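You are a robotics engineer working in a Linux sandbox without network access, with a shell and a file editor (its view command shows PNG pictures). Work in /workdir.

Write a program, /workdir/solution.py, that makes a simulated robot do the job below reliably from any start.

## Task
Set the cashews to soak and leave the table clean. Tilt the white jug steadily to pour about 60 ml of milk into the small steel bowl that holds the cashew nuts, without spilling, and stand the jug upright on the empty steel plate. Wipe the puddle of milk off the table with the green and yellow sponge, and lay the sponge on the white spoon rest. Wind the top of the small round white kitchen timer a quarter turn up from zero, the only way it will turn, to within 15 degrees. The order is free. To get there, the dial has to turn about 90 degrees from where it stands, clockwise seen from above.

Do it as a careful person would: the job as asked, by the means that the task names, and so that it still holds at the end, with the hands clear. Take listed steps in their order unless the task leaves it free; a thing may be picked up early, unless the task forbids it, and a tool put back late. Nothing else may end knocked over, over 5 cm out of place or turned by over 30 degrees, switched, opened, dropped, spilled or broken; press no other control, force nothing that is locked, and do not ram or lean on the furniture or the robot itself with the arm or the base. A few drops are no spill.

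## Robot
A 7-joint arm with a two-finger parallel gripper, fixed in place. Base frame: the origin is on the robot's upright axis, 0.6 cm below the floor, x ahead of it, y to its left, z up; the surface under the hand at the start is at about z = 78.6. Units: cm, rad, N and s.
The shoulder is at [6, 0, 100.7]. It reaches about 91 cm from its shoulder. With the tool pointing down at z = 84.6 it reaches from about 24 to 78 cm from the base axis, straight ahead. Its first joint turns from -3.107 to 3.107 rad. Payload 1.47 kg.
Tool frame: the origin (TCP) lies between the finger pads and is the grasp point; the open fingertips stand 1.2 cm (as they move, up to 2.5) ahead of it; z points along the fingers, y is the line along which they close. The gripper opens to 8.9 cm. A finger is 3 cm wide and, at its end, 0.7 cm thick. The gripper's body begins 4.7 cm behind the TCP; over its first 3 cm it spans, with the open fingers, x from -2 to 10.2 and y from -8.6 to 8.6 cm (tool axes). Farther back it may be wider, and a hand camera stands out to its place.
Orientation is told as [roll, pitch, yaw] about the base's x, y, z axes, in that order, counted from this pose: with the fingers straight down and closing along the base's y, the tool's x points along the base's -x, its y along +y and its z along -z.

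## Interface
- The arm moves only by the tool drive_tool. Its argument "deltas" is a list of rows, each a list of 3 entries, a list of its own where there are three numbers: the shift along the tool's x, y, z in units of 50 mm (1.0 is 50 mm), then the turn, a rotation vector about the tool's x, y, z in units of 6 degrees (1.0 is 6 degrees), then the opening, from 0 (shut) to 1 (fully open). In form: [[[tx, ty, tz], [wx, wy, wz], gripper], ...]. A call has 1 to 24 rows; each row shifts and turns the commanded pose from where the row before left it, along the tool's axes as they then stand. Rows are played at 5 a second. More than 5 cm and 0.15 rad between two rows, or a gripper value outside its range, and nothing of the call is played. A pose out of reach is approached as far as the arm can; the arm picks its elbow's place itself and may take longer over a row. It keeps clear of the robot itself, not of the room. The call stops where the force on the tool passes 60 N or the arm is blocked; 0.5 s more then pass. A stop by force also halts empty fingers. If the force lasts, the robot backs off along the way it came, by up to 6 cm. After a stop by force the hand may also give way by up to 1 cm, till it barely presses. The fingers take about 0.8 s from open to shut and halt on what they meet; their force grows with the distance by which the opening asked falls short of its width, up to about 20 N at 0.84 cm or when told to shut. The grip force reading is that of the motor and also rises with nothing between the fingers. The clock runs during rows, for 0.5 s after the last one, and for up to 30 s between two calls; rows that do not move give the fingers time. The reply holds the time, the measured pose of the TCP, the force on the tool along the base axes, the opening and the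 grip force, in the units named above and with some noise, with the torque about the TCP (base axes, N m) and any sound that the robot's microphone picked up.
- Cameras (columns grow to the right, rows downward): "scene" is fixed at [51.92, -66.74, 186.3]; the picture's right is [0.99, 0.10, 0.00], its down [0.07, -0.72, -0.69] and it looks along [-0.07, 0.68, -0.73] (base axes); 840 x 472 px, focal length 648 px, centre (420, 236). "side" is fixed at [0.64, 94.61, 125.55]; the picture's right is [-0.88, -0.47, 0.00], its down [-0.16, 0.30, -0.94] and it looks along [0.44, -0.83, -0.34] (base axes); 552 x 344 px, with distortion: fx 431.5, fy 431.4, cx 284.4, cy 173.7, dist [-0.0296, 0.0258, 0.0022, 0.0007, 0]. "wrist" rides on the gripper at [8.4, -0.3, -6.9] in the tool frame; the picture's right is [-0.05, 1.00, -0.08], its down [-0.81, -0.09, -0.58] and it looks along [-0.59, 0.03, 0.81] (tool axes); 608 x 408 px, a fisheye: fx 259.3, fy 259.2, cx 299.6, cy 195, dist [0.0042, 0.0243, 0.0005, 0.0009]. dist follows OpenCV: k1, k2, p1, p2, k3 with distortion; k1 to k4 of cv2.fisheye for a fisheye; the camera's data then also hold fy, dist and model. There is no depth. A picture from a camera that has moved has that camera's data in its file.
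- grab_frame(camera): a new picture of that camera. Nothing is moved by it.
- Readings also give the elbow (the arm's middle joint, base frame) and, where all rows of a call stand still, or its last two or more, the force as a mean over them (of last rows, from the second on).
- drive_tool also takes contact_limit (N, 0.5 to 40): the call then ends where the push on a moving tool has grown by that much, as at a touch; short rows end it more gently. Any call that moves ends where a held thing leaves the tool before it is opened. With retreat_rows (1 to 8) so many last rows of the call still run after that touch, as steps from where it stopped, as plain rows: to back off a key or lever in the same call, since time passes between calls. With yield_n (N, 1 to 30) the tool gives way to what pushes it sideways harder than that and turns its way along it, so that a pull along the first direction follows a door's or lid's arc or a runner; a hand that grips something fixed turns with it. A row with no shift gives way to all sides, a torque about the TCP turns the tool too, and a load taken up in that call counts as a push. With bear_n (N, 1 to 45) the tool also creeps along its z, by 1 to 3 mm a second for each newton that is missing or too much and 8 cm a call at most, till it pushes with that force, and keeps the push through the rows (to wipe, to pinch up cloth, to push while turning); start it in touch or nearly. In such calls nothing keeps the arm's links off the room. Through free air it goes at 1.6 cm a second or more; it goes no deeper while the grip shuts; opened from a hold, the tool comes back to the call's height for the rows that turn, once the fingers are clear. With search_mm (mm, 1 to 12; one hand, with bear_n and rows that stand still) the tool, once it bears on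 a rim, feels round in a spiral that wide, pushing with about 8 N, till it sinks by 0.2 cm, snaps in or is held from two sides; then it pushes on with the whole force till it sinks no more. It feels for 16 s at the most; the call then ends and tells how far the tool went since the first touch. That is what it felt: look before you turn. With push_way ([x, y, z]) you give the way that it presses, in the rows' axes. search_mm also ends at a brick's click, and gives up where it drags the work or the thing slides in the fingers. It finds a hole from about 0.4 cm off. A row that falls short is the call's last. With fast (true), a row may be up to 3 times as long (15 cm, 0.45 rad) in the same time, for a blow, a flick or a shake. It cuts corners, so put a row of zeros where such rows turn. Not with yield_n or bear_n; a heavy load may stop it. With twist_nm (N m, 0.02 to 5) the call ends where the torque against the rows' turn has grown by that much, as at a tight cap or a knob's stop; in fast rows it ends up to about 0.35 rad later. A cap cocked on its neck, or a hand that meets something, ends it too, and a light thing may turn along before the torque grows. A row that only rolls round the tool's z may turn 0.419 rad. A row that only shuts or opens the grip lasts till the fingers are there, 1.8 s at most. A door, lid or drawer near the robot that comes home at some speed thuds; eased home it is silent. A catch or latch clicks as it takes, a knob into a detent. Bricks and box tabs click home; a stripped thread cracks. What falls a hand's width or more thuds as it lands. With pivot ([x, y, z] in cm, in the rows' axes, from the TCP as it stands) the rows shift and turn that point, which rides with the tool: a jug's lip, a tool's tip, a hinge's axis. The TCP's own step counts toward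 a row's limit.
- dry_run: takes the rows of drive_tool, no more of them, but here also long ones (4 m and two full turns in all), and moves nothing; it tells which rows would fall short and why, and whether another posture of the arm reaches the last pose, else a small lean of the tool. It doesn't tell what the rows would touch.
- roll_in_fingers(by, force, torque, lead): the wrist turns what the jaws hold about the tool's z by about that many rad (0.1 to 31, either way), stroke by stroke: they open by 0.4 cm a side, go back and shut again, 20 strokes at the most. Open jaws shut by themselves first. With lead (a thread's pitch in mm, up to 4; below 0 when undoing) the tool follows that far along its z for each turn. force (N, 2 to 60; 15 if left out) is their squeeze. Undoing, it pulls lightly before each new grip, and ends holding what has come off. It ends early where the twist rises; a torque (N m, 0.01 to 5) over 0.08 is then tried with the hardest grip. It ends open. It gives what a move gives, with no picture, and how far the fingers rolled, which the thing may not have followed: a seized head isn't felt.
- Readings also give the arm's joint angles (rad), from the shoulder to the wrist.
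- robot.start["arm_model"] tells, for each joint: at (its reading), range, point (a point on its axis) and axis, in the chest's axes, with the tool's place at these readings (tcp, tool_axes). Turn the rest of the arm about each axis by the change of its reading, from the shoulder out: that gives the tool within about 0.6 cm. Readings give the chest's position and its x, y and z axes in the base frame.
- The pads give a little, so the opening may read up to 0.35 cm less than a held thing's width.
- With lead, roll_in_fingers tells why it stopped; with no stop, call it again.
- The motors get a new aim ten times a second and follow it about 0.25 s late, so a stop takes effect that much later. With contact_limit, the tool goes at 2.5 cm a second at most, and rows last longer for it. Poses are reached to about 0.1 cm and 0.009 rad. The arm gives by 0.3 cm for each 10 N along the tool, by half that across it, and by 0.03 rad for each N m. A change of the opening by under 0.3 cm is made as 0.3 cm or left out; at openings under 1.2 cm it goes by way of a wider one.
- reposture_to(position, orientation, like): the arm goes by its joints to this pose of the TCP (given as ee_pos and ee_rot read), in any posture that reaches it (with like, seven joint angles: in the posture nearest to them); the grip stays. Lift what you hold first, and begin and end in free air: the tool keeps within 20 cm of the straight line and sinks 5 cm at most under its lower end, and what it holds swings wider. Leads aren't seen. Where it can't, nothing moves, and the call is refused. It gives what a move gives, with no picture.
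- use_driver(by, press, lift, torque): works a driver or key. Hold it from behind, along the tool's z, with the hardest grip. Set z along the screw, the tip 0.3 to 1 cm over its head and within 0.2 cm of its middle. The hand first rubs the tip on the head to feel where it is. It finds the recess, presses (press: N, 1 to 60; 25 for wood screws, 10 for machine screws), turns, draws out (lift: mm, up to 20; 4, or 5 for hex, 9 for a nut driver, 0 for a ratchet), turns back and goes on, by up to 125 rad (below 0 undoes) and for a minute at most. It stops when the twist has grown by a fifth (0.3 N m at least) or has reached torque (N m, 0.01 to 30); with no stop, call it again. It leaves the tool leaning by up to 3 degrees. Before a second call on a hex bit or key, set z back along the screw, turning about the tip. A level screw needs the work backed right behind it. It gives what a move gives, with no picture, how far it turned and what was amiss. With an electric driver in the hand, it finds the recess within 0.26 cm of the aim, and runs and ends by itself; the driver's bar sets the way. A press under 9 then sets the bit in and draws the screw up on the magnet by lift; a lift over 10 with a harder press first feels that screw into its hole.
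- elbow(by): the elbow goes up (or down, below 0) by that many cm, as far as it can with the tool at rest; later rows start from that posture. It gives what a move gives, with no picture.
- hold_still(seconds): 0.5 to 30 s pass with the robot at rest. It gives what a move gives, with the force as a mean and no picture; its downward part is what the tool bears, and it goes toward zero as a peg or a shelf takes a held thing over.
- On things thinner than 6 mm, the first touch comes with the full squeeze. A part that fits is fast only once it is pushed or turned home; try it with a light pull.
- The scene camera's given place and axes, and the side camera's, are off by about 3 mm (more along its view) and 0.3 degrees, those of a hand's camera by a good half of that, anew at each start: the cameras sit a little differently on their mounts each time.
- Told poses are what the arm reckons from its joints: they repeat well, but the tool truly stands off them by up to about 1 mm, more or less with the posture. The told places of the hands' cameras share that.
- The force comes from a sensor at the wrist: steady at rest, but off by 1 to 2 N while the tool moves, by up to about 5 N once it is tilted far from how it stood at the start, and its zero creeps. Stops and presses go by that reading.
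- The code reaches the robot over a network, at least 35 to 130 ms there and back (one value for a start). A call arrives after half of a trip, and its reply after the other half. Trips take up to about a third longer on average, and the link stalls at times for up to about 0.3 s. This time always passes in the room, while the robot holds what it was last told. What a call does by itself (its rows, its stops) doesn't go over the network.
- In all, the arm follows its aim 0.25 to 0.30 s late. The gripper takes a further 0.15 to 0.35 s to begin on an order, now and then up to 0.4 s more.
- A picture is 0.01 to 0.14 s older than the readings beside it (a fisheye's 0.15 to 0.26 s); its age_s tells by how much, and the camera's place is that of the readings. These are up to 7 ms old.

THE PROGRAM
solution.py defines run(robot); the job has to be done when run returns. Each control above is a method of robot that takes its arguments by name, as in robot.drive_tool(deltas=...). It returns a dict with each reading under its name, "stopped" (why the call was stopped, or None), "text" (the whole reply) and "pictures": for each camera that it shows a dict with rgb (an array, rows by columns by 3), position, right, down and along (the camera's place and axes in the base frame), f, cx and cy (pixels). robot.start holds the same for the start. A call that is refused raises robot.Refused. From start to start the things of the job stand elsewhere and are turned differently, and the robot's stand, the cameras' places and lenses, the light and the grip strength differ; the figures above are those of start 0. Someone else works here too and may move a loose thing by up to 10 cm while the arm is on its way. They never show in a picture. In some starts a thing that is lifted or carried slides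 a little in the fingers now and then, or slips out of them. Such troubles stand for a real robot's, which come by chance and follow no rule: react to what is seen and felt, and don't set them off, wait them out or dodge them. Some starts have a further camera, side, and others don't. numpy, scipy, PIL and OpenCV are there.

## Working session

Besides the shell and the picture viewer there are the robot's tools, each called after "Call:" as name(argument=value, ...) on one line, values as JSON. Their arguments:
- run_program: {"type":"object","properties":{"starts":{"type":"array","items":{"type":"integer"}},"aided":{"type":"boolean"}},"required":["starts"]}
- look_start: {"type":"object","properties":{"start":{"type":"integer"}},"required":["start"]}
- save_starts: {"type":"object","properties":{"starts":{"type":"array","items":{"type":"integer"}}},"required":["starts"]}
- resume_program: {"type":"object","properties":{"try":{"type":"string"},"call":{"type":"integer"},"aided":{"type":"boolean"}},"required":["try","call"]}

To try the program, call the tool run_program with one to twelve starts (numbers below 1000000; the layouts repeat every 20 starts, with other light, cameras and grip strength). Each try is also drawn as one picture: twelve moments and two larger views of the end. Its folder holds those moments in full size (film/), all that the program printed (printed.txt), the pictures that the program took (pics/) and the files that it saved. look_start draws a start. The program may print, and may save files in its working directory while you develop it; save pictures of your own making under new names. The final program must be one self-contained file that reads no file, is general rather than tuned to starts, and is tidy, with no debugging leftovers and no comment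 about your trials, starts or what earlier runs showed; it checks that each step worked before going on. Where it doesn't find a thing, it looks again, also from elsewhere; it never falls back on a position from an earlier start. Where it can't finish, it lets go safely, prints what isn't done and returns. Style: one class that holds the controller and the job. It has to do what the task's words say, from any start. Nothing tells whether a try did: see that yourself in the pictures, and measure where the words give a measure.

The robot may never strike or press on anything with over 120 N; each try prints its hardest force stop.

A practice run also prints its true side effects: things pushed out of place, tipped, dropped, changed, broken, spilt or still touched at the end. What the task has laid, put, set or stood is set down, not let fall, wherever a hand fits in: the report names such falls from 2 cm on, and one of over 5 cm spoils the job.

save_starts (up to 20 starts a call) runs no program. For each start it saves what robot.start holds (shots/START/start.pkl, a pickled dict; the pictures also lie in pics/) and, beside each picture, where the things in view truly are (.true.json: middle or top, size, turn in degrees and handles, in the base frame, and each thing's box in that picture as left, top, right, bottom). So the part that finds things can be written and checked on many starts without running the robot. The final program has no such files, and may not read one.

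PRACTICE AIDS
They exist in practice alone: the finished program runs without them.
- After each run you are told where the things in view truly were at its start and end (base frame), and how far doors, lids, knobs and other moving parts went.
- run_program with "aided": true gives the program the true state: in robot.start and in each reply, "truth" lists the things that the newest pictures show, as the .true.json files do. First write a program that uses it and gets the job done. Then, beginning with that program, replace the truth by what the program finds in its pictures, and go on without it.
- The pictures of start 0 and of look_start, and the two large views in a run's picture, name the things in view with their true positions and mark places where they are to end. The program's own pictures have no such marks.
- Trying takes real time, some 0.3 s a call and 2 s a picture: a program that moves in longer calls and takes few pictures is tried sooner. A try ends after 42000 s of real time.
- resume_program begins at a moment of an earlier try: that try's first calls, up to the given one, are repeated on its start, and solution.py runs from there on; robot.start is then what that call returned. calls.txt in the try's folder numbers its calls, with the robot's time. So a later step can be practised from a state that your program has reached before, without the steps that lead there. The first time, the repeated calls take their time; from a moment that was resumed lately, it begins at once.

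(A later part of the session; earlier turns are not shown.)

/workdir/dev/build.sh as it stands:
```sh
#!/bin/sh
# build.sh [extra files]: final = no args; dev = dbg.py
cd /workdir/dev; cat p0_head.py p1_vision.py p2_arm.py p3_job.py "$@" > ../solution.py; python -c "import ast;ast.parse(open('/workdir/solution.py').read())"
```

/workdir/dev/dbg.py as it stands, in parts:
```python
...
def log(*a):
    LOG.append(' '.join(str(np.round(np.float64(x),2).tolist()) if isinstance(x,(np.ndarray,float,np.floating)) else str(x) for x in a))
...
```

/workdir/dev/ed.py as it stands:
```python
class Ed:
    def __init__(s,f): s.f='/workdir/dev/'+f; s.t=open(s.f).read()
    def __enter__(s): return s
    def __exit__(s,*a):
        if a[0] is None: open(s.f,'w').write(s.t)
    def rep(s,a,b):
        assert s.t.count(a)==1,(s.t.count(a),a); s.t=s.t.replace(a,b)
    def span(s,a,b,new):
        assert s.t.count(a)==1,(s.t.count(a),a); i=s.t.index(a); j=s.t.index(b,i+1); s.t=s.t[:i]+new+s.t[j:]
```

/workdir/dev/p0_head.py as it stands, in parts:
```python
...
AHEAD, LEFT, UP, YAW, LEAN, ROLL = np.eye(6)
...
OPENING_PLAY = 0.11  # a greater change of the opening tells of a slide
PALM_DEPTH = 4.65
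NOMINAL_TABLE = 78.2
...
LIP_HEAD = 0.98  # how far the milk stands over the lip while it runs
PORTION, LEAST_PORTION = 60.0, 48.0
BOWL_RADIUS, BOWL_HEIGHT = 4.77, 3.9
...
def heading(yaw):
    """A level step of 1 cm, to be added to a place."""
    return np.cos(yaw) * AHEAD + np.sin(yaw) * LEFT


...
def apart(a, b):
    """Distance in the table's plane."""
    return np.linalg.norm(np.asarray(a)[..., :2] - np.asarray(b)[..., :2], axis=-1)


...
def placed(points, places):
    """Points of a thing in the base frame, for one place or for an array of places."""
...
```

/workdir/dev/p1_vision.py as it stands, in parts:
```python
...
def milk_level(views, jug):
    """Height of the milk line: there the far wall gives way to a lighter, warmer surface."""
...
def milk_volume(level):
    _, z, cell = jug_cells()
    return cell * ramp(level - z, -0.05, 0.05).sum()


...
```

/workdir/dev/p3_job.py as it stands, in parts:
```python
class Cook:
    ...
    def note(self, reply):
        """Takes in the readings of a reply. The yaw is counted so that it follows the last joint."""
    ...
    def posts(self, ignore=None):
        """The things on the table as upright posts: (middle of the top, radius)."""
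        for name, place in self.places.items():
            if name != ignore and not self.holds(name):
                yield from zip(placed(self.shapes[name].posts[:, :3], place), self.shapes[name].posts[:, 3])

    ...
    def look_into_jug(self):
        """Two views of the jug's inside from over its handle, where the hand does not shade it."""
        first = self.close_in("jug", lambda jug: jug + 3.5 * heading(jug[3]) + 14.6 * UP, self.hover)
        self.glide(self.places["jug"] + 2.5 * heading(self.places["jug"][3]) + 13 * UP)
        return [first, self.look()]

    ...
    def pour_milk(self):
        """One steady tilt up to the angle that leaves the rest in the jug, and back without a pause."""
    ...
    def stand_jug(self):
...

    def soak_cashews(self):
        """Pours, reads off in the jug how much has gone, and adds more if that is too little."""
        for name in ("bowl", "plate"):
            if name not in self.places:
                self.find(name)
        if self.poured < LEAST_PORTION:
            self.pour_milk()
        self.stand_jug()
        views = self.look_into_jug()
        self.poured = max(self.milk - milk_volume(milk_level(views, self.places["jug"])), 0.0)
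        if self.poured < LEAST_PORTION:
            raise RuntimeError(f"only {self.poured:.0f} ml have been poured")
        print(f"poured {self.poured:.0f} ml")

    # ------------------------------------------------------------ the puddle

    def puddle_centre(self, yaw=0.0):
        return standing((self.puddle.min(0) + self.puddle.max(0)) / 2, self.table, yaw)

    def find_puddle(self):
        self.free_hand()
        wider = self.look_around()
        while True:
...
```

View /workdir/view/a.png

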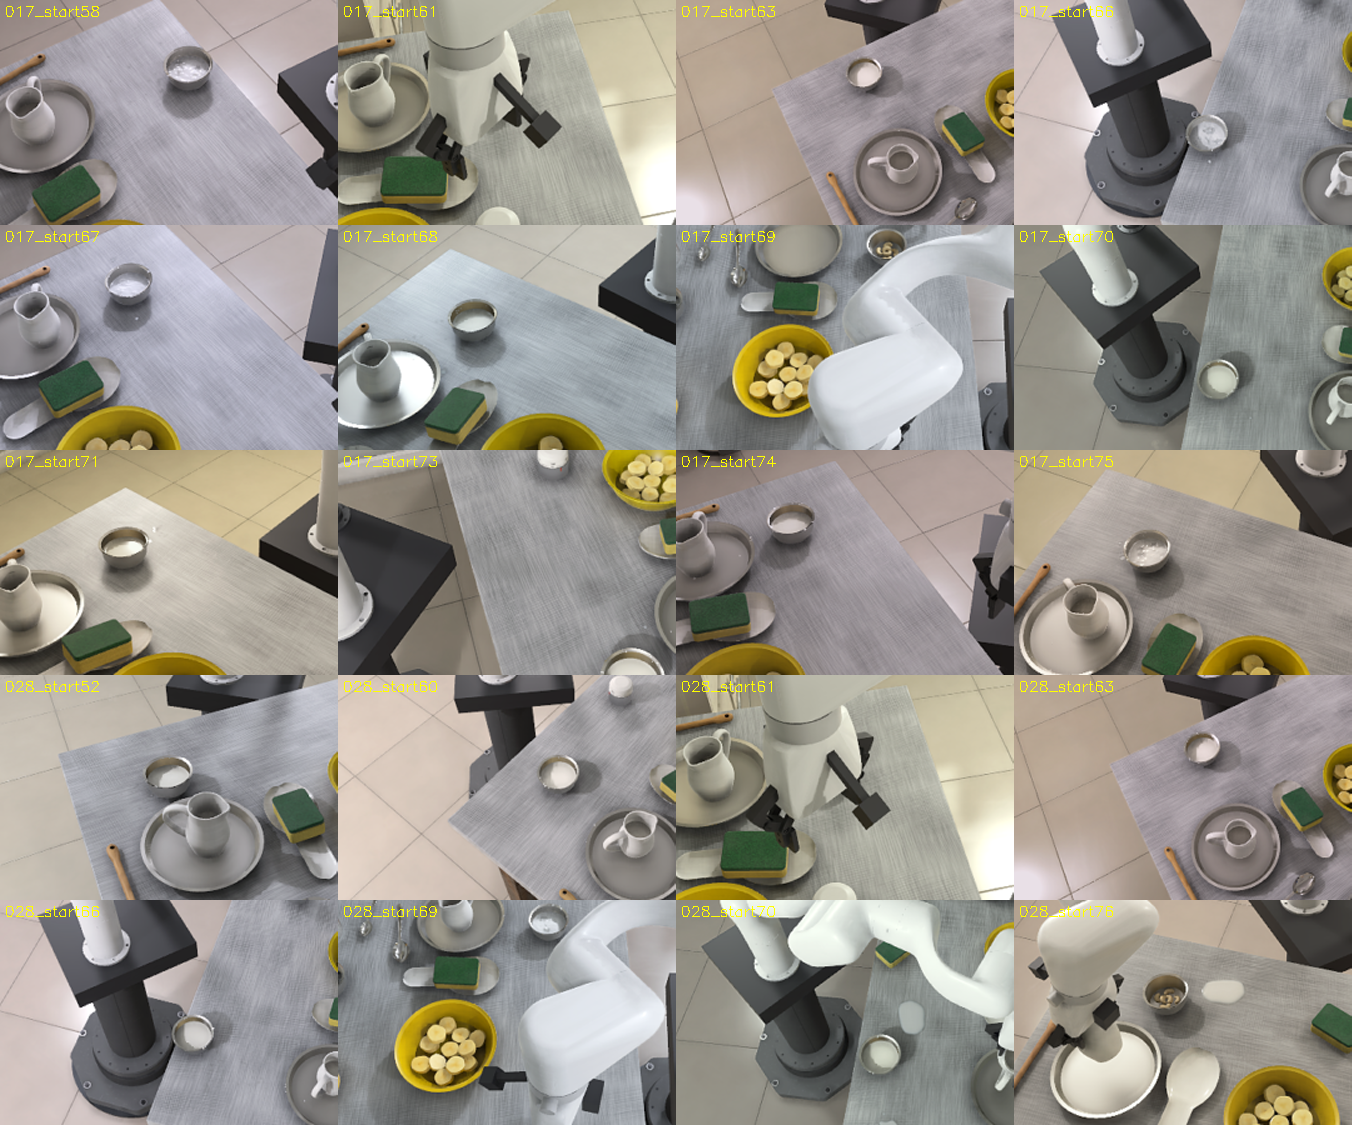

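View /workdir/view/b.png

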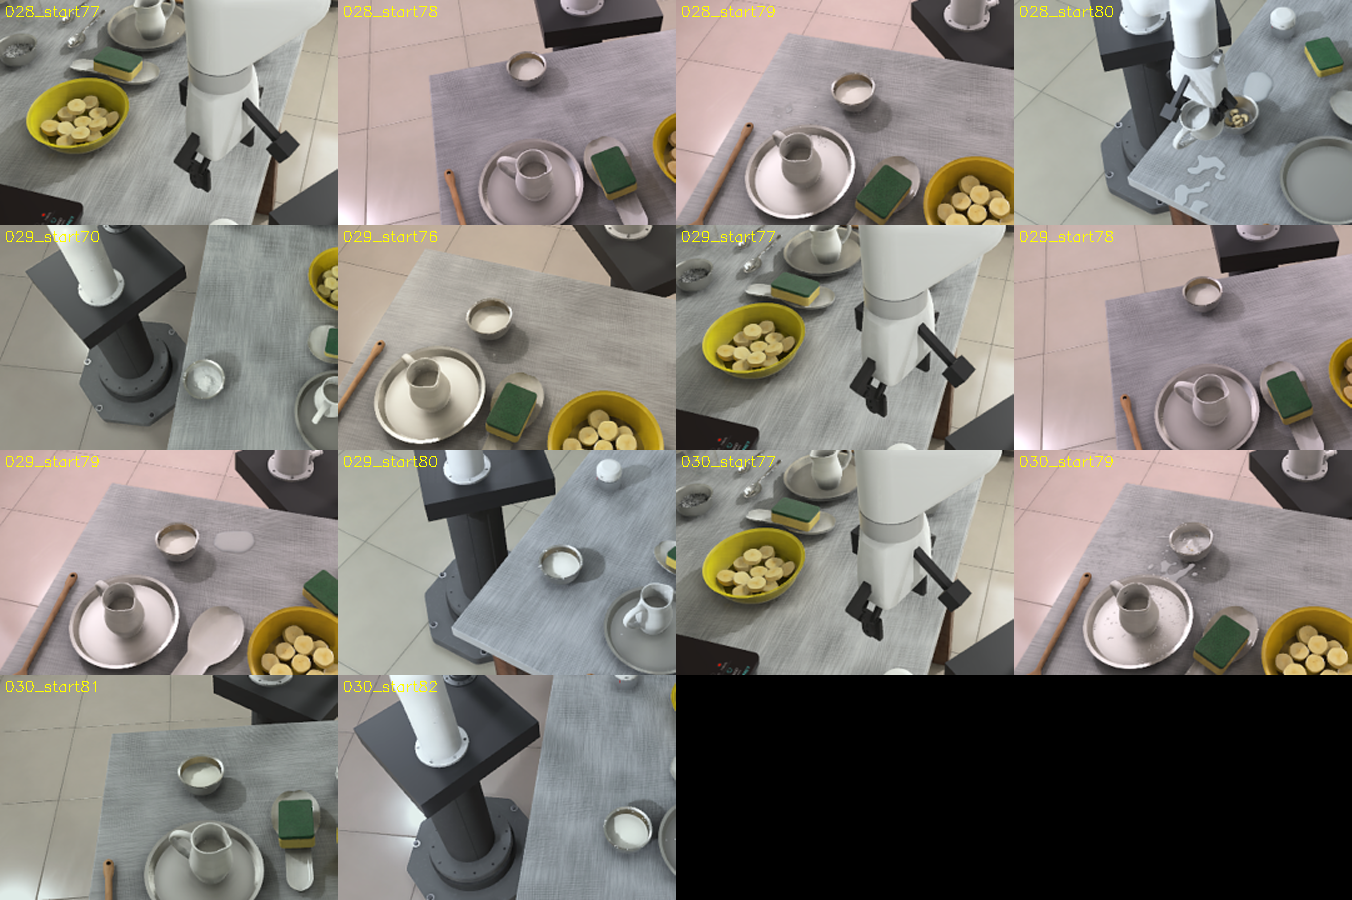

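```bash
cd /workdir/dev; mkdir -p old/v6; cp p*.py old/v6/; python - <<'E'
from ed import Ed
with Ed('p0_head.py') as e:
    e.rep('PALM_DEPTH = 4.65','PALM_DEPTH = 4.7')
    e.rep('60.0, 48.0','60.0, 50.0')
with Ed('p3_job.py') as e:
    e.span('    def soak_cashews(self):','    # ------------------------------------------------------------ the puddle','''    def read_portion(self):
        """How much milk has left the jug. A film on the wall can pass for the milk line,
        so a low reading is taken again once the film has had time to drain."""
        for seconds in (4, 12, 12):
            self.note(self.robot.hold_still(seconds=seconds))
            gone = self.milk - milk_volume(milk_level(self.look_into_jug(), self.places["jug"]))
            if gone >= LEAST_PORTION:
                break
        return max(gone, 0.0)

    def soak_cashews(self):
        """Pours, reads off in the jug how much has gone, and adds more if that is too little."""
        for name in ("bowl", "plate"):
            if name not in self.places:
                self.find(name)
        if self.poured < LEAST_PORTION:
            self.pour_milk()
        self.stand_jug()
        self.poured = self.read_portion()
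        if self.poured < LEAST_PORTION:
            raise RuntimeError(f"only {self.poured:.0f} ml have been poured")
        print(f"poured {self.poured:.0f} ml")

''')
E
cat > x10.py <<'E'

class Dev(Dev):
    """beliefs are shifted as if things had been moved; late level readings"""
    done=set()
    def spoil(self,name,key):
        if key in self.done or name not in self.places: return
        self.done.add(key); rng=np.random.default_rng(int(self.reply['clock']*10)); p=self.places[name]
        for _ in range(200):
            q=p+rng.uniform(4,10)*heading(rng.uniform(0,6.28))+(len(self.shapes[name].yaws)>1)*rng.uniform(-.5,.5)*YAW
            P=self.shapes[name].posts
            if all((apart(placed(P[:,:3],q),t)>r+P[:,3]-1).all() for t,r in self.posts(name)) and 30<apart(q,(0,0))<78: break
        self.places[name]=q; log('  SPOILED',name,p[:4],q[:4])
    def close_in(self,name,pose_for,move):
        self.spoil(name,('c',name)); return super().close_in(name,pose_for,move)
    def find(self,name):
        self.spoil(name,('f',name)); return super().find(name)
    def withdraw(self):
        for _ in range(2):
            print('late level: %.0f ml'%(self.milk-milk_volume(milk_level(self.look_into_jug(),self.places['jug']))))
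        super().withdraw()
E
./build.sh dbg.py x10.py
```

```text
(no output)
```

Call:
run_program(starts=[83,84,85,86,87,88], aided=true)

```text
start 83: the program ran to its end; ended at 284 s after 211 calls; force stops 0; side effects: none; picture: runs/031_start83/film.png
truly, at the start (base frame, cm): milk jug middle [55.6, -0.6, 83.9], turned -47.0 degrees; cashew bowl middle [41.1, 10.6, 80.9], turned 36.0 degrees; steel serving plate middle [63.1, 27.0, 80.1], turned -28.0 degrees; sponge middle [19.8, 24.7, 80.5]; spoon rest middle [51.8, 40.9, 80.3], turned -133.0 degrees; dial middle [4.7, 54.5, 83.7], turned to 0.0 degrees (shut 0.0, open 355.0); plantain slice middle [36.6, 47.0, 80.2]; plantain slice middle [36.3, 50.0, 80.6]; plantain slice middle [34.0, 51.9, 79.8]; plantain slice middle [34.8, 54.0, 81.0]; kitchen timer middle [4.7, 54.5, 80.6], turned 123.0 degrees; power key middle [13.9, 63.4, 84.8], slid to -0.0 (shut 0.0, open 0.1); plantain slice middle [40.0, 49.0, 79.8]; yellow bowl middle [38.5, 52.8, 81.5], turned -43.0 degrees; plantain slice middle [38.6, 52.6, 79.9]; menu key middle [12.1, 65.2, 84.8], slid to -0.0 (shut 0.0, open 0.1)
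truly, at the end (base frame, cm): milk jug middle [63.4, 26.3, 84.3], turned -72.0 degrees; cashew bowl middle [41.1, 10.6, 80.9], turned 36.0 degrees; steel serving plate middle [63.1, 27.0, 80.1], turned -28.0 degrees; sponge middle [50.5, 39.8, 82.0]; spoon rest middle [51.8, 40.9, 80.3], turned -133.0 degrees; dial middle [4.6, 54.5, 83.7], turned to 89.2 degrees (shut 0.0, open 355.0); wooden spatula middle [78.0, 22.5, 79.4], turned 49.0 degrees; spoon middle [72.4, 40.9, 79.8], turned 146.0 degrees; teaspoon middle [81.7, 42.7, 79.6], turned 158.0 degrees; cashew middle [42.8, 12.4, 79.9], turned 83.0 degrees; cashew middle [42.2, 11.4, 79.9], turned 90.0 degrees; cashew middle [40.1, 10.9, 79.7], turned 104.0 degrees; plantain slice middle [43.6, 49.4, 80.1]; coconut bowl middle [69.2, 58.7, 80.9], turned -55.0 degrees; plantain slice middle [43.1, 52.6, 80.9]; plantain slice middle [40.0, 49.0, 79.8]
truly, parts that move: dial turns from 0 (shut) to 355 (open) degrees: 0 at the start, 0 to 91.5 on the way, 89.2 at the end; power key slides from 0 (shut) to 1 (open) mm: -0 at the start, -0 to -0 on the way, -0 at the end; menu key slides from 0 (shut) to 1 (open) mm: -0 at the start, -0 to -0 on the way, -0 at the end; up key slides from 0 (shut) to 1 (open) mm: -0 at the start, -0 to -0 on the way, -0 at the end; down key slides from 0 (shut) to 1 (open) mm: -0 at the start, -0 to -0 on the way, -0 at the end; timer key slides from 0 (shut) to 1 (open) mm: -0 at the start, -0 to -0 on the way, -0 at the end; lock key slides from 0 (shut) to 1 (open) mm: -0 at the start, -0 to -0 on the way, -0 at the end
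poured 65 ml
wound the timer to 90 degrees
late level: 67 ml
late level: 68 ml
all done

start 84: the program ran to its end; ended at 288 s after 210 calls; force stops 0; side effects: none; picture: runs/031_start84/film.png
truly, at the start (base frame, cm): milk jug middle [61.3, -4.7, 83.1], turned 142.0 degrees; cashew bowl middle [52.6, 5.7, 80.1], turned -56.0 degrees; steel serving plate middle [73.4, 16.4, 79.3], turned -63.0 degrees; sponge middle [25.7, 19.6, 79.7]; spoon rest middle [62.4, 30.0, 79.5], turned -136.0 degrees; dial middle [17.7, 51.9, 82.9], turned to 0.0 degrees (shut 0.0, open 355.0); power key middle [27.3, 57.1, 84.0], slid to -0.0 (shut 0.0, open 0.1); menu key middle [25.6, 59.0, 84.0], slid to -0.0 (shut 0.0, open 0.1); up key middle [24.1, 60.9, 84.0], slid to -0.0 (shut 0.0, open 0.1); kitchen timer middle [17.7, 51.9, 79.8], turned 9.0 degrees; plantain slice middle [46.9, 45.3, 80.2]; plantain slice middle [45.9, 43.3, 79.0]; plantain slice middle [47.9, 41.2, 79.8]; plantain slice middle [47.9, 38.2, 79.4]; down key middle [16.7, 69.6, 84.0], slid to -0.0 (shut 0.0, open 0.1); plantain slice middle [47.2, 48.3, 79.3]
truly, at the end (base frame, cm): milk jug middle [73.0, 15.4, 83.5], turned -83.0 degrees; cashew bowl middle [52.6, 5.7, 80.1], turned -56.0 degrees; steel serving plate middle [73.4, 16.4, 79.3], turned -63.0 degrees; sponge middle [61.0, 29.1, 81.2]; spoon rest middle [62.3, 30.1, 79.5], turned -136.0 degrees; dial middle [17.7, 52.0, 82.9], turned to 91.5 degrees (shut 0.0, open 355.0); wooden spatula middle [88.1, 9.3, 78.6], turned 37.0 degrees; spoon middle [82.5, 29.1, 79.0], turned 139.0 degrees; teaspoon middle [92.6, 29.8, 78.8], turned 158.0 degrees; plantain slice middle [55.1, 39.8, 79.3]; coconut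 bowl middle [81.0, 42.0, 80.1], turned -19.0 degrees; plantain slice middle [51.5, 39.7, 79.0]; plantain slice middle [55.0, 42.9, 80.1]; plantain slice middle [47.9, 38.2, 79.4]; plantain slice middle [47.9, 41.2, 79.8]; plantain slice middle [54.9, 45.1, 79.1]
truly, parts that move: dial turns from 0 (shut) to 355 (open) degrees: 0 at the start, 0 to 93.9 on the way, 91.5 at the end; power key slides from 0 (shut) to 1 (open) mm: -0 at the start, -0 to -0 on the way, -0 at the end; menu key slides from 0 (shut) to 1 (open) mm: -0 at the start, -0 to -0 on the way, -0 at the end; up key slides from 0 (shut) to 1 (open) mm: -0 at the start, -0 to -0 on the way, -0 at the end; down key slides from 0 (shut) to 1 (open) mm: -0 at the start, -0 to -0 on the way, -0 at the end; timer key slides from 0 (shut) to 1 (open) mm: -0 at the start, -0 to -0 on the way, -0 at the end; lock key slides from 0 (shut) to 1 (open) mm: -0 at the start, -0 to -0 on the way, -0 at the end
poured 65 ml
wound the timer to 93 degrees
late level: 67 ml
late level: 68 ml
all done

start 85: the program ran to its end; ended at 543 s after 382 calls; force stops 0; side effects: cashew was pushed out of place; cashew was pushed out of place; cashew was pushed out of place; cashew was pushed out of place; cashew was pushed out of place; picture: runs/031_start85/film.png
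truly, at the start (base frame, cm): milk jug middle [57.0, -3.9, 82.8], turned 151.0 degrees; cashew bowl middle [45.0, 7.7, 79.9], turned -62.0 degrees; steel serving plate middle [64.8, 24.1, 79.0], turned -40.0 degrees; sponge middle [14.1, 32.3, 79.5]; spoon rest middle [54.5, 39.4, 79.3], turned -134.0 degrees; dial middle [1.3, 43.7, 82.6], turned to 0.0 degrees (shut 0.0, open 355.0); cashew middle [43.2, 6.7, 78.6], turned -130.0 degrees; cashew middle [44.3, 8.2, 78.8], turned 142.0 degrees; cashew middle [45.3, 7.3, 78.6], turned -35.0 degrees; cashew middle [46.1, 5.8, 78.6], turned -44.0 degrees; cashew middle [43.9, 9.5, 78.6], turned 139.0 degrees; cashew middle [46.7, 8.7, 78.6], turned 50.0 degrees
truly, at the end (base frame, cm): milk jug middle [64.9, 23.4, 83.2], turned -76.0 degrees; cashew bowl middle [44.0, 9.4, 79.9], turned -62.0 degrees; steel serving plate middle [64.8, 24.1, 79.0], turned -40.0 degrees; sponge middle [52.8, 38.3, 81.0]; spoon rest middle [54.5, 39.5, 79.3], turned -134.0 degrees; dial middle [1.5, 45.4, 82.6], turned to 91.9 degrees (shut 0.0, open 355.0); wooden spatula middle [80.7, 19.1, 78.4], turned 47.0 degrees; spoon middle [74.0, 38.7, 78.7], turned 158.0 degrees; teaspoon middle [81.1, 43.3, 78.6], turned 175.0 degrees; coconut bowl middle [72.9, 52.8, 79.9], turned -68.0 degrees; plantain slice middle [45.5, 46.4, 79.1]; plantain slice middle [41.9, 45.9, 78.8]; plantain slice middle [45.0, 49.5, 79.8]; plantain slice middle [38.6, 43.9, 79.2]; plantain slice middle [44.6, 51.8, 78.9]; plantain slice middle [38.2, 46.9, 79.6]
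truly, parts that move: dial turns from 0 (shut) to 355 (open) degrees: 0 at the start, 0 to 94.3 on the way, 91.9 at the end; power key slides from 0 (shut) to 1 (open) mm: -0 at the start, -0 to -0 on the way, -0 at the end; menu key slides from 0 (shut) to 1 (open) mm: -0 at the start, -0 to -0 on the way, -0 at the end; up key slides from 0 (shut) to 1 (open) mm: -0 at the start, -0 to -0 on the way, -0 at the end; lock key slides from 0 (shut) to 1 (open) mm: -0 at the start, -0 to -0 on the way, -0 at the end
soak_cashews: the jug has slid in the fingers
soak_cashews: the jug has slid in the fingers
soak_cashews: only 0 ml have been poured
poured 65 ml
wound the timer to 92 degrees
late level: 63 ml
late level: 63 ml
all done

start 86: the program ran to its end; ended at 282 s after 203 calls; force stops 0; side effects: none; picture: runs/031_start86/film.png
truly, at the start (base frame, cm): milk jug middle [63.1, 10.9, 82.1], turned 2.0 degrees; cashew bowl middle [43.9, 7.3, 79.1], turned 50.0 degrees; steel serving plate middle [70.0, 28.7, 78.3], turned -34.0 degrees; sponge middle [28.6, 47.3, 78.7]; spoon rest middle [58.9, 43.1, 78.5], turned -137.0 degrees; dial middle [17.4, 52.1, 81.9], turned to 0.0 degrees (shut 0.0, open 355.0); cashew middle [42.6, 5.6, 77.9], turned -110.0 degrees; cashew middle [43.7, 6.4, 78.0], turned -106.0 degrees; cashew middle [45.5, 6.0, 77.9], turned -19.0 degrees; cashew middle [44.2, 7.7, 77.9], turned 77.0 degrees; cashew middle [42.4, 8.5, 77.9], turned 162.0 degrees; cashew middle [45.3, 9.0, 77.9], turned 68.0 degrees
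truly, at the end (base frame, cm): milk jug middle [69.4, 27.7, 82.5], turned -73.0 degrees; cashew bowl middle [43.9, 7.3, 79.1], turned 50.0 degrees; steel serving plate middle [70.0, 28.7, 78.3], turned -34.0 degrees; sponge middle [57.2, 42.1, 80.2]; spoon rest middle [58.8, 43.1, 78.5], turned -137.0 degrees; dial middle [17.3, 52.0, 81.9], turned to 92.0 degrees (shut 0.0, open 355.0); wooden spatula middle [84.2, 23.9, 77.7], turned 47.0 degrees; spoon middle [78.6, 43.2, 78.0], turned 128.0 degrees; cashew middle [42.9, 9.3, 77.9], turned 48.0 degrees; plantain slice middle [50.5, 51.8, 78.3]; plantain slice middle [46.9, 51.5, 78.1]; plantain slice middle [43.5, 49.6, 78.4]; plantain slice middle [50.1, 55.0, 79.1]; teaspoon middle [87.7, 49.2, 77.8], turned 131.0 degrees; coconut bowl middle [75.1, 58.3, 79.1], turned -97.0 degrees; plantain slice middle [43.2, 52.6, 78.8]
truly, parts that move: dial turns from 0 (shut) to 355 (open) degrees: 0 at the start, 0 to 94.6 on the way, 92 at the end; power key slides from 0 (shut) to 1 (open) mm: -0 at the start, -0 to -0 on the way, -0 at the end; menu key slides from 0 (shut) to 1 (open) mm: -0 at the start, -0 to -0 on the way, -0 at the end; up key slides from 0 (shut) to 1 (open) mm: -0 at the start, -0 to -0 on the way, -0 at the end; down key slides from 0 (shut) to 1 (open) mm: -0 at the start, -0 to -0 on the way, -0 at the end; timer key slides from 0 (shut) to 1 (open) mm: -0 at the start, -0 to -0 on the way, -0 at the end
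poured 63 ml
wound the timer to 94 degrees
late level: 64 ml
late level: 63 ml
all done

start 87: the program ran to its end; ended at 291 s after 216 calls; force stops 0; side effects: cashew was pushed out of place; cashew was pushed out of place; cashew was pushed out of place; cashew was pushed out of place; picture: runs/031_start87/film.png
truly, at the start (base frame, cm): milk jug middle [59.1, 6.7, 82.1], turned 15.0 degrees; cashew bowl middle [53.2, 19.8, 79.1], turned -30.0 degrees; steel serving plate middle [68.4, 36.2, 78.3], turned -46.0 degrees; sponge middle [16.4, 36.7, 78.7]; spoon rest middle [55.4, 47.7, 78.5], turned -129.0 degrees; dial middle [3.4, 51.7, 81.9], turned to 0.0 degrees (shut 0.0, open 355.0); kitchen timer middle [3.4, 51.7, 78.8], turned 39.0 degrees; power key middle [15.4, 67.1, 83.0], slid to -0.0 (shut 0.0, open 0.1); menu key middle [13.4, 68.7, 83.0], slid to -0.0 (shut 0.0, open 0.1); up key middle [11.5, 70.2, 83.0], slid to -0.0 (shut 0.0, open 0.1)
truly, at the end (base frame, cm): milk jug middle [66.1, 33.9, 82.5], turned -67.0 degrees; cashew bowl middle [52.9, 20.3, 79.1], turned -29.0 degrees; steel serving plate middle [68.4, 36.2, 78.3], turned -46.0 degrees; sponge middle [54.8, 45.8, 80.3]; spoon rest middle [55.7, 47.4, 78.5], turned -129.0 degrees; dial middle [4.2, 52.1, 81.9], turned to 86.4 degrees (shut 0.0, open 355.0); wooden spatula middle [82.0, 29.2, 77.7], turned 50.0 degrees; spoon middle [76.6, 49.6, 78.0], turned 168.0 degrees; plantain slice middle [45.9, 55.2, 78.3]; plantain slice middle [42.3, 54.5, 78.1]; teaspoon middle [80.6, 56.5, 77.8], turned 174.0 degrees; plantain slice middle [39.1, 52.3, 78.4]; plantain slice middle [45.2, 58.3, 79.1]; plantain slice middle [38.6, 55.3, 78.8];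 yellow bowl middle [40.7, 58.2, 79.7], turned -39.0 degrees; plantain slice middle [44.7, 60.5, 78.2]
truly, parts that move: dial turns from 0 (shut) to 355 (open) degrees: 0 at the start, 0 to 88.7 on the way, 86.4 at the end; power key slides from 0 (shut) to 1 (open) mm: -0 at the start, -0 to -0 on the way, -0 at the end; menu key slides from 0 (shut) to 1 (open) mm: -0 at the start, -0 to -0 on the way, -0 at the end; up key slides from 0 (shut) to 1 (open) mm: -0 at the start, -0 to -0 on the way, -0 at the end; down key slides from 0 (shut) to 1 (open) mm: -0 at the start, -0 to -0 on the way, -0 at the end; timer key slides from 0 (shut) to 1 (open) mm: -0 at the start, -0 to -0 on the way, -0 at the end; lock key slides from 0 (shut) to 1 (open) mm: -0 at the start, -0 to -0 on the way, -0 at the end
poured 64 ml
wound the timer to 88 degrees
late level: 65 ml
late level: 63 ml
all done

start 88: the program ran to its end; ended at 267 s after 197 calls; force stops 0; side effects: none; picture: runs/031_start88/film.png
truly, at the start (base frame, cm): milk jug middle [34.4, -23.8, 82.4], turned -74.0 degrees; cashew bowl middle [45.9, -21.7, 79.5], turned -89.0 degrees; steel serving plate middle [67.0, -23.5, 78.6], turned -73.0 degrees; sponge middle [32.8, 4.4, 79.0]; spoon rest middle [65.7, -5.5, 78.8], turned -163.0 degrees; dial middle [40.4, 36.6, 82.2], turned to 0.0 degrees (shut 0.0, open 355.0); power key middle [52.1, 36.0, 83.3], slid to -0.0 (shut 0.0, open 0.1); kitchen timer middle [40.4, 36.6, 79.1], turned 171.0 degrees; menu key middle [51.9, 38.6, 83.3], slid to -0.0 (shut 0.0, open 0.1); up key middle [51.6, 41.0, 83.3], slid to -0.0 (shut 0.0, open 0.1); down key middle [50.5, 52.4, 83.3], slid to -0.0 (shut 0.0, open 0.1); plantain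 slice middle [61.7, 15.3, 79.5]; plantain slice middle [59.7, 14.2, 78.3]; plantain slice middle [60.2, 11.3, 79.2]; timer key middle [50.2, 54.7, 83.3], slid to -0.0 (shut 0.0, open 0.1); plantain slice middle [63.7, 17.6, 78.6]
truly, at the end (base frame, cm): milk jug middle [66.5, -24.2, 82.8], turned -118.0 degrees; cashew bowl middle [45.9, -21.7, 79.5], turned -89.0 degrees; steel serving plate middle [67.0, -23.5, 78.6], turned -73.0 degrees; sponge middle [64.2, -6.7, 80.6]; spoon rest middle [65.8, -5.8, 78.8], turned -163.0 degrees; dial middle [40.4, 36.6, 82.2], turned to 91.1 degrees (shut 0.0, open 355.0); wooden spatula middle [73.7, -36.8, 78.0], turned 8.0 degrees; spoon middle [82.3, -19.7, 78.3], turned 121.0 degrees; teaspoon middle [92.4, -20.8, 78.1], turned 140.0 degrees; plantain slice middle [65.3, 6.1, 78.7]; plantain slice middle [67.0, 8.7, 79.4]; plantain slice middle [62.3, 8.1, 78.4]; plantain slice middle [58.5, 8.8, 78.8]; plantain slice middle [68.2, 10.7, 78.5]; coconut bowl middle [96.7, -7.0, 79.5], turned -101.0 degrees; plantain slice middle [60.2, 11.3, 79.2]
truly, parts that move: dial turns from 0 (shut) to 355 (open) degrees: 0 at the start, 0 to 93.8 on the way, 91.1 at the end; power key slides from 0 (shut) to 1 (open) mm: -0 at the start, -0 to -0 on the way, -0 at the end; menu key slides from 0 (shut) to 1 (open) mm: -0 at the start, -0 to -0 on the way, -0 at the end; up key slides from 0 (shut) to 1 (open) mm: -0 at the start, -0 to -0 on the way, -0 at the end; down key slides from 0 (shut) to 1 (open) mm: -0 at the start, -0 to -0 on the way, -0 at the end; timer key slides from 0 (shut) to 1 (open) mm: -0 at the start, -0 to -0 on the way, -0 at the end; lock key slides from 0 (shut) to 1 (open) mm: -0 at the start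, -0 to -0 on the way, -0 at the end
poured 65 ml
wound the timer to 93 degrees
late level: 66 ml
late level: 65 ml
all done
```

```bash
cd /workdir/runs; sed 's/ q \[.*//' 031_start87/log.txt | cut -c1-250 | head -60
```

```text
15.8 #4 seek_puddle -> 
15.8 #4 first_look ->  [] False 77.0
  SPOILED jug [57.32, 6.4, 77.0, 0.24] [59.06, -3.26, 77.0, 0.34]
35.5 #5 track jug -> 9.98 [57.26, 6.3, 77.0, 0.27] 0.66 w
  SPOILED jug [57.26, 6.3, 77.0, 0.27] [55.23, 1.45, 77.0, 0.5]
40.0 #6 track jug -> 6.21 [57.27, 6.29, 77.0, 0.26] 0.59 w
44.6 #7 track jug -> 0.04 [57.27, 6.25, 77.0, 0.26] 0.65 w
55.3 #9 feel_down 2.5 ->  5.41 [-0.2, 0.7, 0.8] true 5.31
57.2 #10 align_scene_camera ->  milk 210.41 table 77.11 [77.1, 79.5] [0.52, -0.58, 0.0]
61.6 #10 grip_jug ->  6.09 7.2 23.1 [-1.0, 0.2, 1.3]
64.4 #11 check_hold -> False [-0.04, 0.05, -6.09, -0.0, 0.0, -0.0] op 7.2 23.2 true-est [0.06, -0.1, -0.01] 0 est [-0.0, 0.0] fit [-0.08, 0.05, -6.17, -0.02, 0.0, -0.0]
64.4 #11 lift jug ->  [-0.04, 0.05, -6.09, -0.0, 0.0, -0.0] op 7.2 23.2 true-est [0.06, -0.1, -0.01] 0 est [-0.0, 0.0] fit [-0.08, 0.05, -6.17, -0.02, 0.0, -0.0]
  SPOILED bowl [53.12, 19.88, 77.11, 0.0] [51.47, 27.62, 77.11, 0.0]
67.4 #11 carry ->  [57.27, 14.59, 10.02, 0.55, -0.0, 0.0]
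68.4 #12 track bowl -> 7.41 [52.83, 20.34, 77.11, 0.0] 0.73 w
73.2 #12 carry ->  [59.94, 11.54, 9.96, 0.85, -0.0, 0.0]
74.2 #13 track bowl -> 0.0 [52.83, 20.34, 77.11, 0.0] 0.66 w
78.9 #13 carry ->  [59.92, 12.67, 8.91, -0.82, 0.0, -0.0]
80.0 #14 check_hold -> False [-0.04, 0.05, -6.09, -0.0, 0.0, -0.0] op 7.2 22.6 true-est [-0.02, -0.09, 0.02] 0 est [0.11, -0.11] fit [-0.04, 0.05, -5.97, -0.02, 0.0, -0.0]
81.4 #15 track bowl ->  [52.83, 20.34, 77.11, 0.0] 0.05 S
81.4 #15 bring_jug_to_bowl 1.04 -> -0.81
86.3 #16 check_hold -> False [-0.04, 0.05, -6.09, -0.0, 0.0, -0.0] op 7.2 22.7 true-est [-0.04, -0.1, -0.05] 31 est [31.23, 0.58] fit [-0.04, 0.05, -6.17, -0.01, 0.0, -0.0]
95.6 #16 pour_milk -> 
  SPOILED plate [68.28, 36.32, 77.11, 0.0] [65.56, 33.19, 77.11, 0.0]
101.2 #16 carry ->  [65.16, 34.07, 11.5, -1.19, -0.0, -0.0]
102.2 #17 track plate -> 4.13 [68.36, 36.23, 77.11, 0.0] 0.74 w
105.7 #17 carry ->  [65.32, 35.73, 11.61, -1.18, -0.0, 0.01]
106.7 #18 track plate -> 0.04 [68.36, 36.27, 77.11, 0.0] 0.74 w
108.0 #19 check_hold -> False [-0.04, 0.05, -6.09, -0.0, 0.0, -0.0] op 7.2 23.1 true-est [-0.0, -0.08, 0.02] 0 est [-0.11, 0.17] fit [-0.04, 0.05, -6.21, -0.01, 0.0, -0.0]
112.7 #19 touch_down ->  6.49 [-0.8, 0.3, -2.1] 7.2 22.7
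118.2 #20 track jug -> 0.12 [65.31, 35.5, 77.51, -1.17] 0.7 w
118.2 #20 stand_jug -> 
127.5 #21 track jug -> 0.0 [65.31, 35.5, 77.51, -1.17] 0.69 w
129.9 #22 soak_cashews -> 
129.9 #22 stand_jug -> 
134.9 #23 find_puddle -> 
  SPOILED sponge [16.24, 36.66, 77.11, 2.48] [21.49, 34.86, 77.11, 2.89]
137.7 #24 track sponge -> 7.15 [16.29, 36.66, 77.11, 2.47] 0.95 w
  SPOILED sponge [16.29, 36.66, 77.11, 2.47] [9.68, 35.2, 77.11, 2.01]
141.8 #25 track sponge -> 8.58 [16.24, 36.68, 77.11, 5.62] 0.9 w
148.0 #26 track sponge -> 0.06 [16.28, 36.64, 77.11, 5.62] 0.93 w
160.0 #28 check_hold -> False [0.01, 0.05, -2.98, 0.0, 0.0, -0.0] op 4.83 6.6 true-est [0.05, 0.11, -0.21] None est [-0.11, 0.11] fit [0.17, 0.05, -3.18, 0.02, 0.0, -0.0]
160.0 #28 lift sponge ->  [0.01, 0.05, -2.98, 0.0, 0.0, -0.0] op 4.83 6.6 true-est [0.05, 0.11, -0.21] None est [-0.11, 0.11] fit [0.17, 0.05, -3.18, 0.02, 0.0, -0.0]
164.7 #29 carry ->  [38.33, 25.33, 6.07, 2.41, -0.01, -0.0]
165.8 #30 check_hold -> False [0.01, 0.05, -2.98, 0.0, 0.0, -0.0] op 4.83 6.5 true-est [0.12, -0.01, -0.21] None est [-0.23, -0.23] fit [0.05, 0.05, -3.22, -0.01, 0.0, -0.0]
169.1 #30 touch_down ->  3.16 [-0.6, 0.2, 1.0] 4.83 6.7
180.9 #30 rub_puddle 2.41 -> 
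183.3 #30 carry ->  [47.2, 32.13, 9.98, 2.41, -0.01, 0.0]
184.4 #31 wipe_puddle -> 
  SPOILED spoon rest [52.06, 43.74, 77.11, 4.04] [46.45, 38.92, 77.11, 3.81]
186.6 #31 carry ->  [41.48, 26.82, 9.99, 2.5, -0.0, -0.0]
187.7 #32 track spoon rest -> 8.21 [52.01, 43.6, 77.11, 4.05] 0.7 w
190.0 #32 carry ->  [46.43, 32.19, 10.08, 2.51, -0.0, 0.0]
191.0 #33 track spoon rest -> 0.08 [52.09, 43.6, 77.11, 4.05] 0.78 w
195.7 #33 carry ->  [54.25, 46.32, 8.76, 0.91, -0.01, 0.0]
196.8 #34 check_hold -> False [0.01, 0.05, -2.98, 0.0, 0.0, -0.0] op 4.83 6.7 true-est [0.11, -0.04, -0.2] None est [-0.23, 0.11] fit [0.13, 0.05, -3.26, -0.04, 0.0, -0.0]
201.4 #34 touch_down ->  4.4 [-1.2, -0.1, 1.7] 4.83 7.4
  !!MOVED sponge [54.4, 46.3, 80.1] [54.8, 45.8, 80.3] None None hand [54.33, 46.29, 81.49, 0.9, -0.0, 0.0]
206.8 #35 track spoon rest ->  [52.09, 43.6, 77.11, 4.05] 0.21 w
206.8 #35 lay_sponge -> 
```

```bash
cd /workdir/runs; sed 's/ q \[.*//' 031_start85/log.txt | cut -c1-230 | grep -v " track " | head -60
```

```text
17.4 #4 seek_puddle -> 
17.4 #4 first_look ->  [] False 77.8
  SPOILED jug [58.48, -4.72, 77.8, 2.63] [63.17, -13.01, 77.8, 3.06]
  SPOILED jug [58.53, -4.81, 77.8, 2.36] [54.15, -6.57, 77.8, 2.13]
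60.0 #9 feel_down 2.5 ->  5.35 [-0.3, -0.2, 0.5] true 5.35
61.9 #10 align_scene_camera ->  milk 208.54 table 77.85 [77.8, 80.2] [-0.8, 1.34, 0.0]
66.1 #10 grip_jug ->  6.06 7.24 24.2 [-0.4, 0.0, 1.8]
68.8 #11 check_hold -> True [-0.0, -0.03, -8.9, -0.09, -0.05, 0.0] op 6.16 23.3 true-est [0.11, -0.03, -0.1] 5 est [-2.62, 0.0] fit [-0.0, -0.03, -8.9, -0.09, -0.05, 0.0]
70.2 #12 check_hold -> False [-0.0, -0.03, -8.9, -0.09, -0.05, 0.0] op 6.16 23.9 true-est [0.12, -0.03, -0.1] 5 est [-2.62, 0.0] fit [-0.0, -0.03, -8.9, -0.09, -0.05, 0.0]
71.6 #12 touch_down ->  9.13 [-0.1, 0.5, -3.5] 6.12 23.6
74.8 lift jug !!RAISED RuntimeError('the jug has slid in the fingers')
74.8 pour_milk !!RAISED RuntimeError('the jug has slid in the fingers')
74.8 soak_cashews !!RAISED RuntimeError('the jug has slid in the fingers')
76.0 #12 recover -> 
99.1 #16 feel_down 2.5 ->  5.3 [-0.2, 0.2, 0.5] true 5.35
104.3 #16 grip_jug ->  6.1 7.2 23.7 [0.0, 0.1, 1.0]
106.9 #17 check_hold -> True [-0.23, -0.11, -8.7, -0.02, -0.08, 0.0] op 6.2 24.4 true-est [0.16, -0.11, -0.18] 7 est [-4.58, 0.0] fit [-0.23, -0.11, -8.7, -0.02, -0.08, 0.0]
108.4 #18 check_hold -> False [-0.23, -0.11, -8.7, -0.02, -0.08, 0.0] op 6.2 23.7 true-est [0.17, -0.11, -0.18] 7 est [-4.58, 0.0] fit [-0.27, -0.11, -8.7, -0.02, -0.08, 0.0]
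110.2 #18 touch_down ->  8.98 [-0.1, 0.1, -5.3] 6.16 23.5
113.4 lift jug !!RAISED RuntimeError('the jug has slid in the fingers')
113.4 pour_milk !!RAISED RuntimeError('the jug has slid in the fingers')
113.4 soak_cashews !!RAISED RuntimeError('the jug has slid in the fingers')
114.6 #18 recover -> 
137.9 #22 feel_down 2.5 ->  5.29 [-0.3, 0.2, 0.6] true 5.34
147.8 #22 grip_jug ->  5.97 7.6 23.2 [0.1, -0.2, 2.8]
150.4 #23 check_hold -> False [0.17, -0.81, -5.95, -0.19, 0.05, -0.22] op 7.56 22.6 true-est [0.38, 0.16, 0.02] 2 est [0.16, 0.38] fit [0.01, -0.65, -5.75, -0.19, 0.05, -0.18]
150.4 #23 lift jug ->  [0.17, -0.81, -5.95, -0.19, 0.05, -0.22] op 7.56 22.6 true-est [0.38, 0.16, 0.02] 2 est [0.16, 0.38] fit [0.01, -0.65, -5.75, -0.19, 0.05, -0.18]
  SPOILED bowl [44.88, 7.76, 77.85, 0.0] [37.37, 7.6, 77.85, 0.0]
155.2 #23 carry ->  [49.66, -0.72, 10.09, 1.3, -0.0, 0.23]
159.0 #24 carry ->  [51.89, -5.28, 10.01, 0.83, -0.0, 0.22]
165.8 #26 check_hold -> True [-0.17, -0.65, -6.3, -0.23, 0.06, -0.18] op 7.48 23.1 true-est [0.11, -0.22, 0.31] 2 est [-0.34, 2.4] fit [-0.17, -0.65, -6.3, -0.23, 0.06, -0.18]
168.1 #26 carry ->  [49.9, -1.63, 9.36, -0.8, -0.01, 0.2]
168.1 #26 carry ->  [49.9, -1.63, 9.36, -0.8, -0.01, 0.2]
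169.2 #27 check_hold -> False [-0.17, -0.65, -6.3, -0.23, 0.06, -0.18] op 7.48 23.6 true-est [0.05, -0.15, 0.26] 1 est [0.05, 1.26] fit [-0.21, -0.68, -6.3, -0.24, 0.06, -0.19]
170.7 #28 bring_jug_to_bowl 1.04 -> -1.03
175.6 #29 check_hold -> False [-0.17, -0.65, -6.3, -0.23, 0.06, -0.18] op 7.48 23.3 true-est [-0.01, -0.05, 0.36] 31 est [31.37, 0.05] fit [-0.21, -0.68, -6.3, -0.24, 0.06, -0.19]
  !!MOVED cashew bowl [45.0, 7.7, 79.9] [44.0, 9.4, 79.9] -62.0 -62.0 hand [48.06, 1.56, 87.87, -0.73, 0.62, 0.01]
182.5 #30 check_hold -> True [-5.54, -1.1, -7.56, -0.26, -0.86, -0.3] op 5.96 22.7 true-est [0.29, 0.64, 0.5] 17 est [-14.39, -7.78] fit [-5.54, -1.1, -7.56, -0.26, -0.86, -0.3]
187.4 #30 pour_milk -> 
  SPOILED plate [64.68, 24.12, 77.85, 0.0] [71.41, 27.27, 77.85, 0.0]
194.8 #30 carry ->  [68.54, 29.8, 14.56, -1.27, 0.89, 0.16]
198.1 #31 carry ->  [63.7, 27.12, 14.56, -1.27, 0.89, 0.16]
200.4 #33 check_hold -> False [-5.54, -1.1, -7.56, -0.26, -0.86, -0.3] op 5.96 22.8 true-est [0.28, 0.7, 0.46] 7 est [-0.03, 0.09] fit [-5.62, -1.1, -7.64, -0.26, -0.86, -0.3]
205.3 #33 touch_down ->  9.21 [-0.1, 0.2, -3.8] 5.96 23.0
209.4 #34 stand_jug -> 
257.8 soak_cashews !!RAISED RuntimeError('only 0 ml have been poured')
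259.1 #40 recover -> 
281.6 #44 feel_down 2.5 ->  5.67 [0.1, 0.5, 0.1] true 5.72
292.1 #44 grip_jug ->  6.29 7.64 23.1 [-0.5, 0.4, 2.3]
294.8 #45 check_hold -> False [0.09, -0.87, -5.87, -0.19, 0.05, -0.22] op 7.56 23.5 true-est [-0.08, 0.19, -0.01] 2 est [0.18, 0.27] fit [0.05, -0.69, -5.87, -0.19, 0.05, -0.18]
294.8 #45 lift jug ->  [0.09, -0.87, -5.87, -0.19, 0.05, -0.22] op 7.56 23.5 true-est [-0.08, 0.19, -0.01] 2 est [0.18, 0.27] fit [0.05, -0.69, -5.87, -0.19, 0.05, -0.18]
304.5 #45 carry ->  [59.34, 4.74, 10.02, 1.7, -0.01, 0.22]
307.7 #46 carry ->  [58.4, 7.14, 10.01, 1.75, -0.0, 0.23]
314.9 #47 carry ->  [45.37, 19.76, 8.92, 1.66, 0.0, 0.22]
315.9 #48 check_hold -> False [0.09, -0.87, -5.87, -0.19, 0.05, -0.22] op 7.56 23.4 true-est [0.2, -0.0, -0.08] 2 est [0.2, 0.16] fit [0.05, -0.73, -5.87, -0.19, 0.05, -0.19]
317.4 #49 bring_jug_to_bowl 1.04 -> 1.47
322.3 #50 check_hold -> False [0.09, -0.87, -5.87, -0.19, 0.05, -0.22] op 7.56 23.0 true-est [0.13, -0.01, -0.12] 31 est [31.69, -0.23] fit [0.09, -0.73, -5.87, -0.19, 0.05, -0.19]
331.6 #50 pour_milk -> 
333.7 #51 check_hold -> True [0.03, -0.69, -5.9, -0.19, 0.04, -0.18] op 7.52 23.5 true-est [0.11, 0.03, -0.06] 2 est [-0.7, 2.88] fit [0.03, -0.69, -5.9, -0.19, 0.04, -0.18]
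340.6 #51 carry ->  [64.26, 24.7, 11.46, -1.12, -0.0, 0.18]
```

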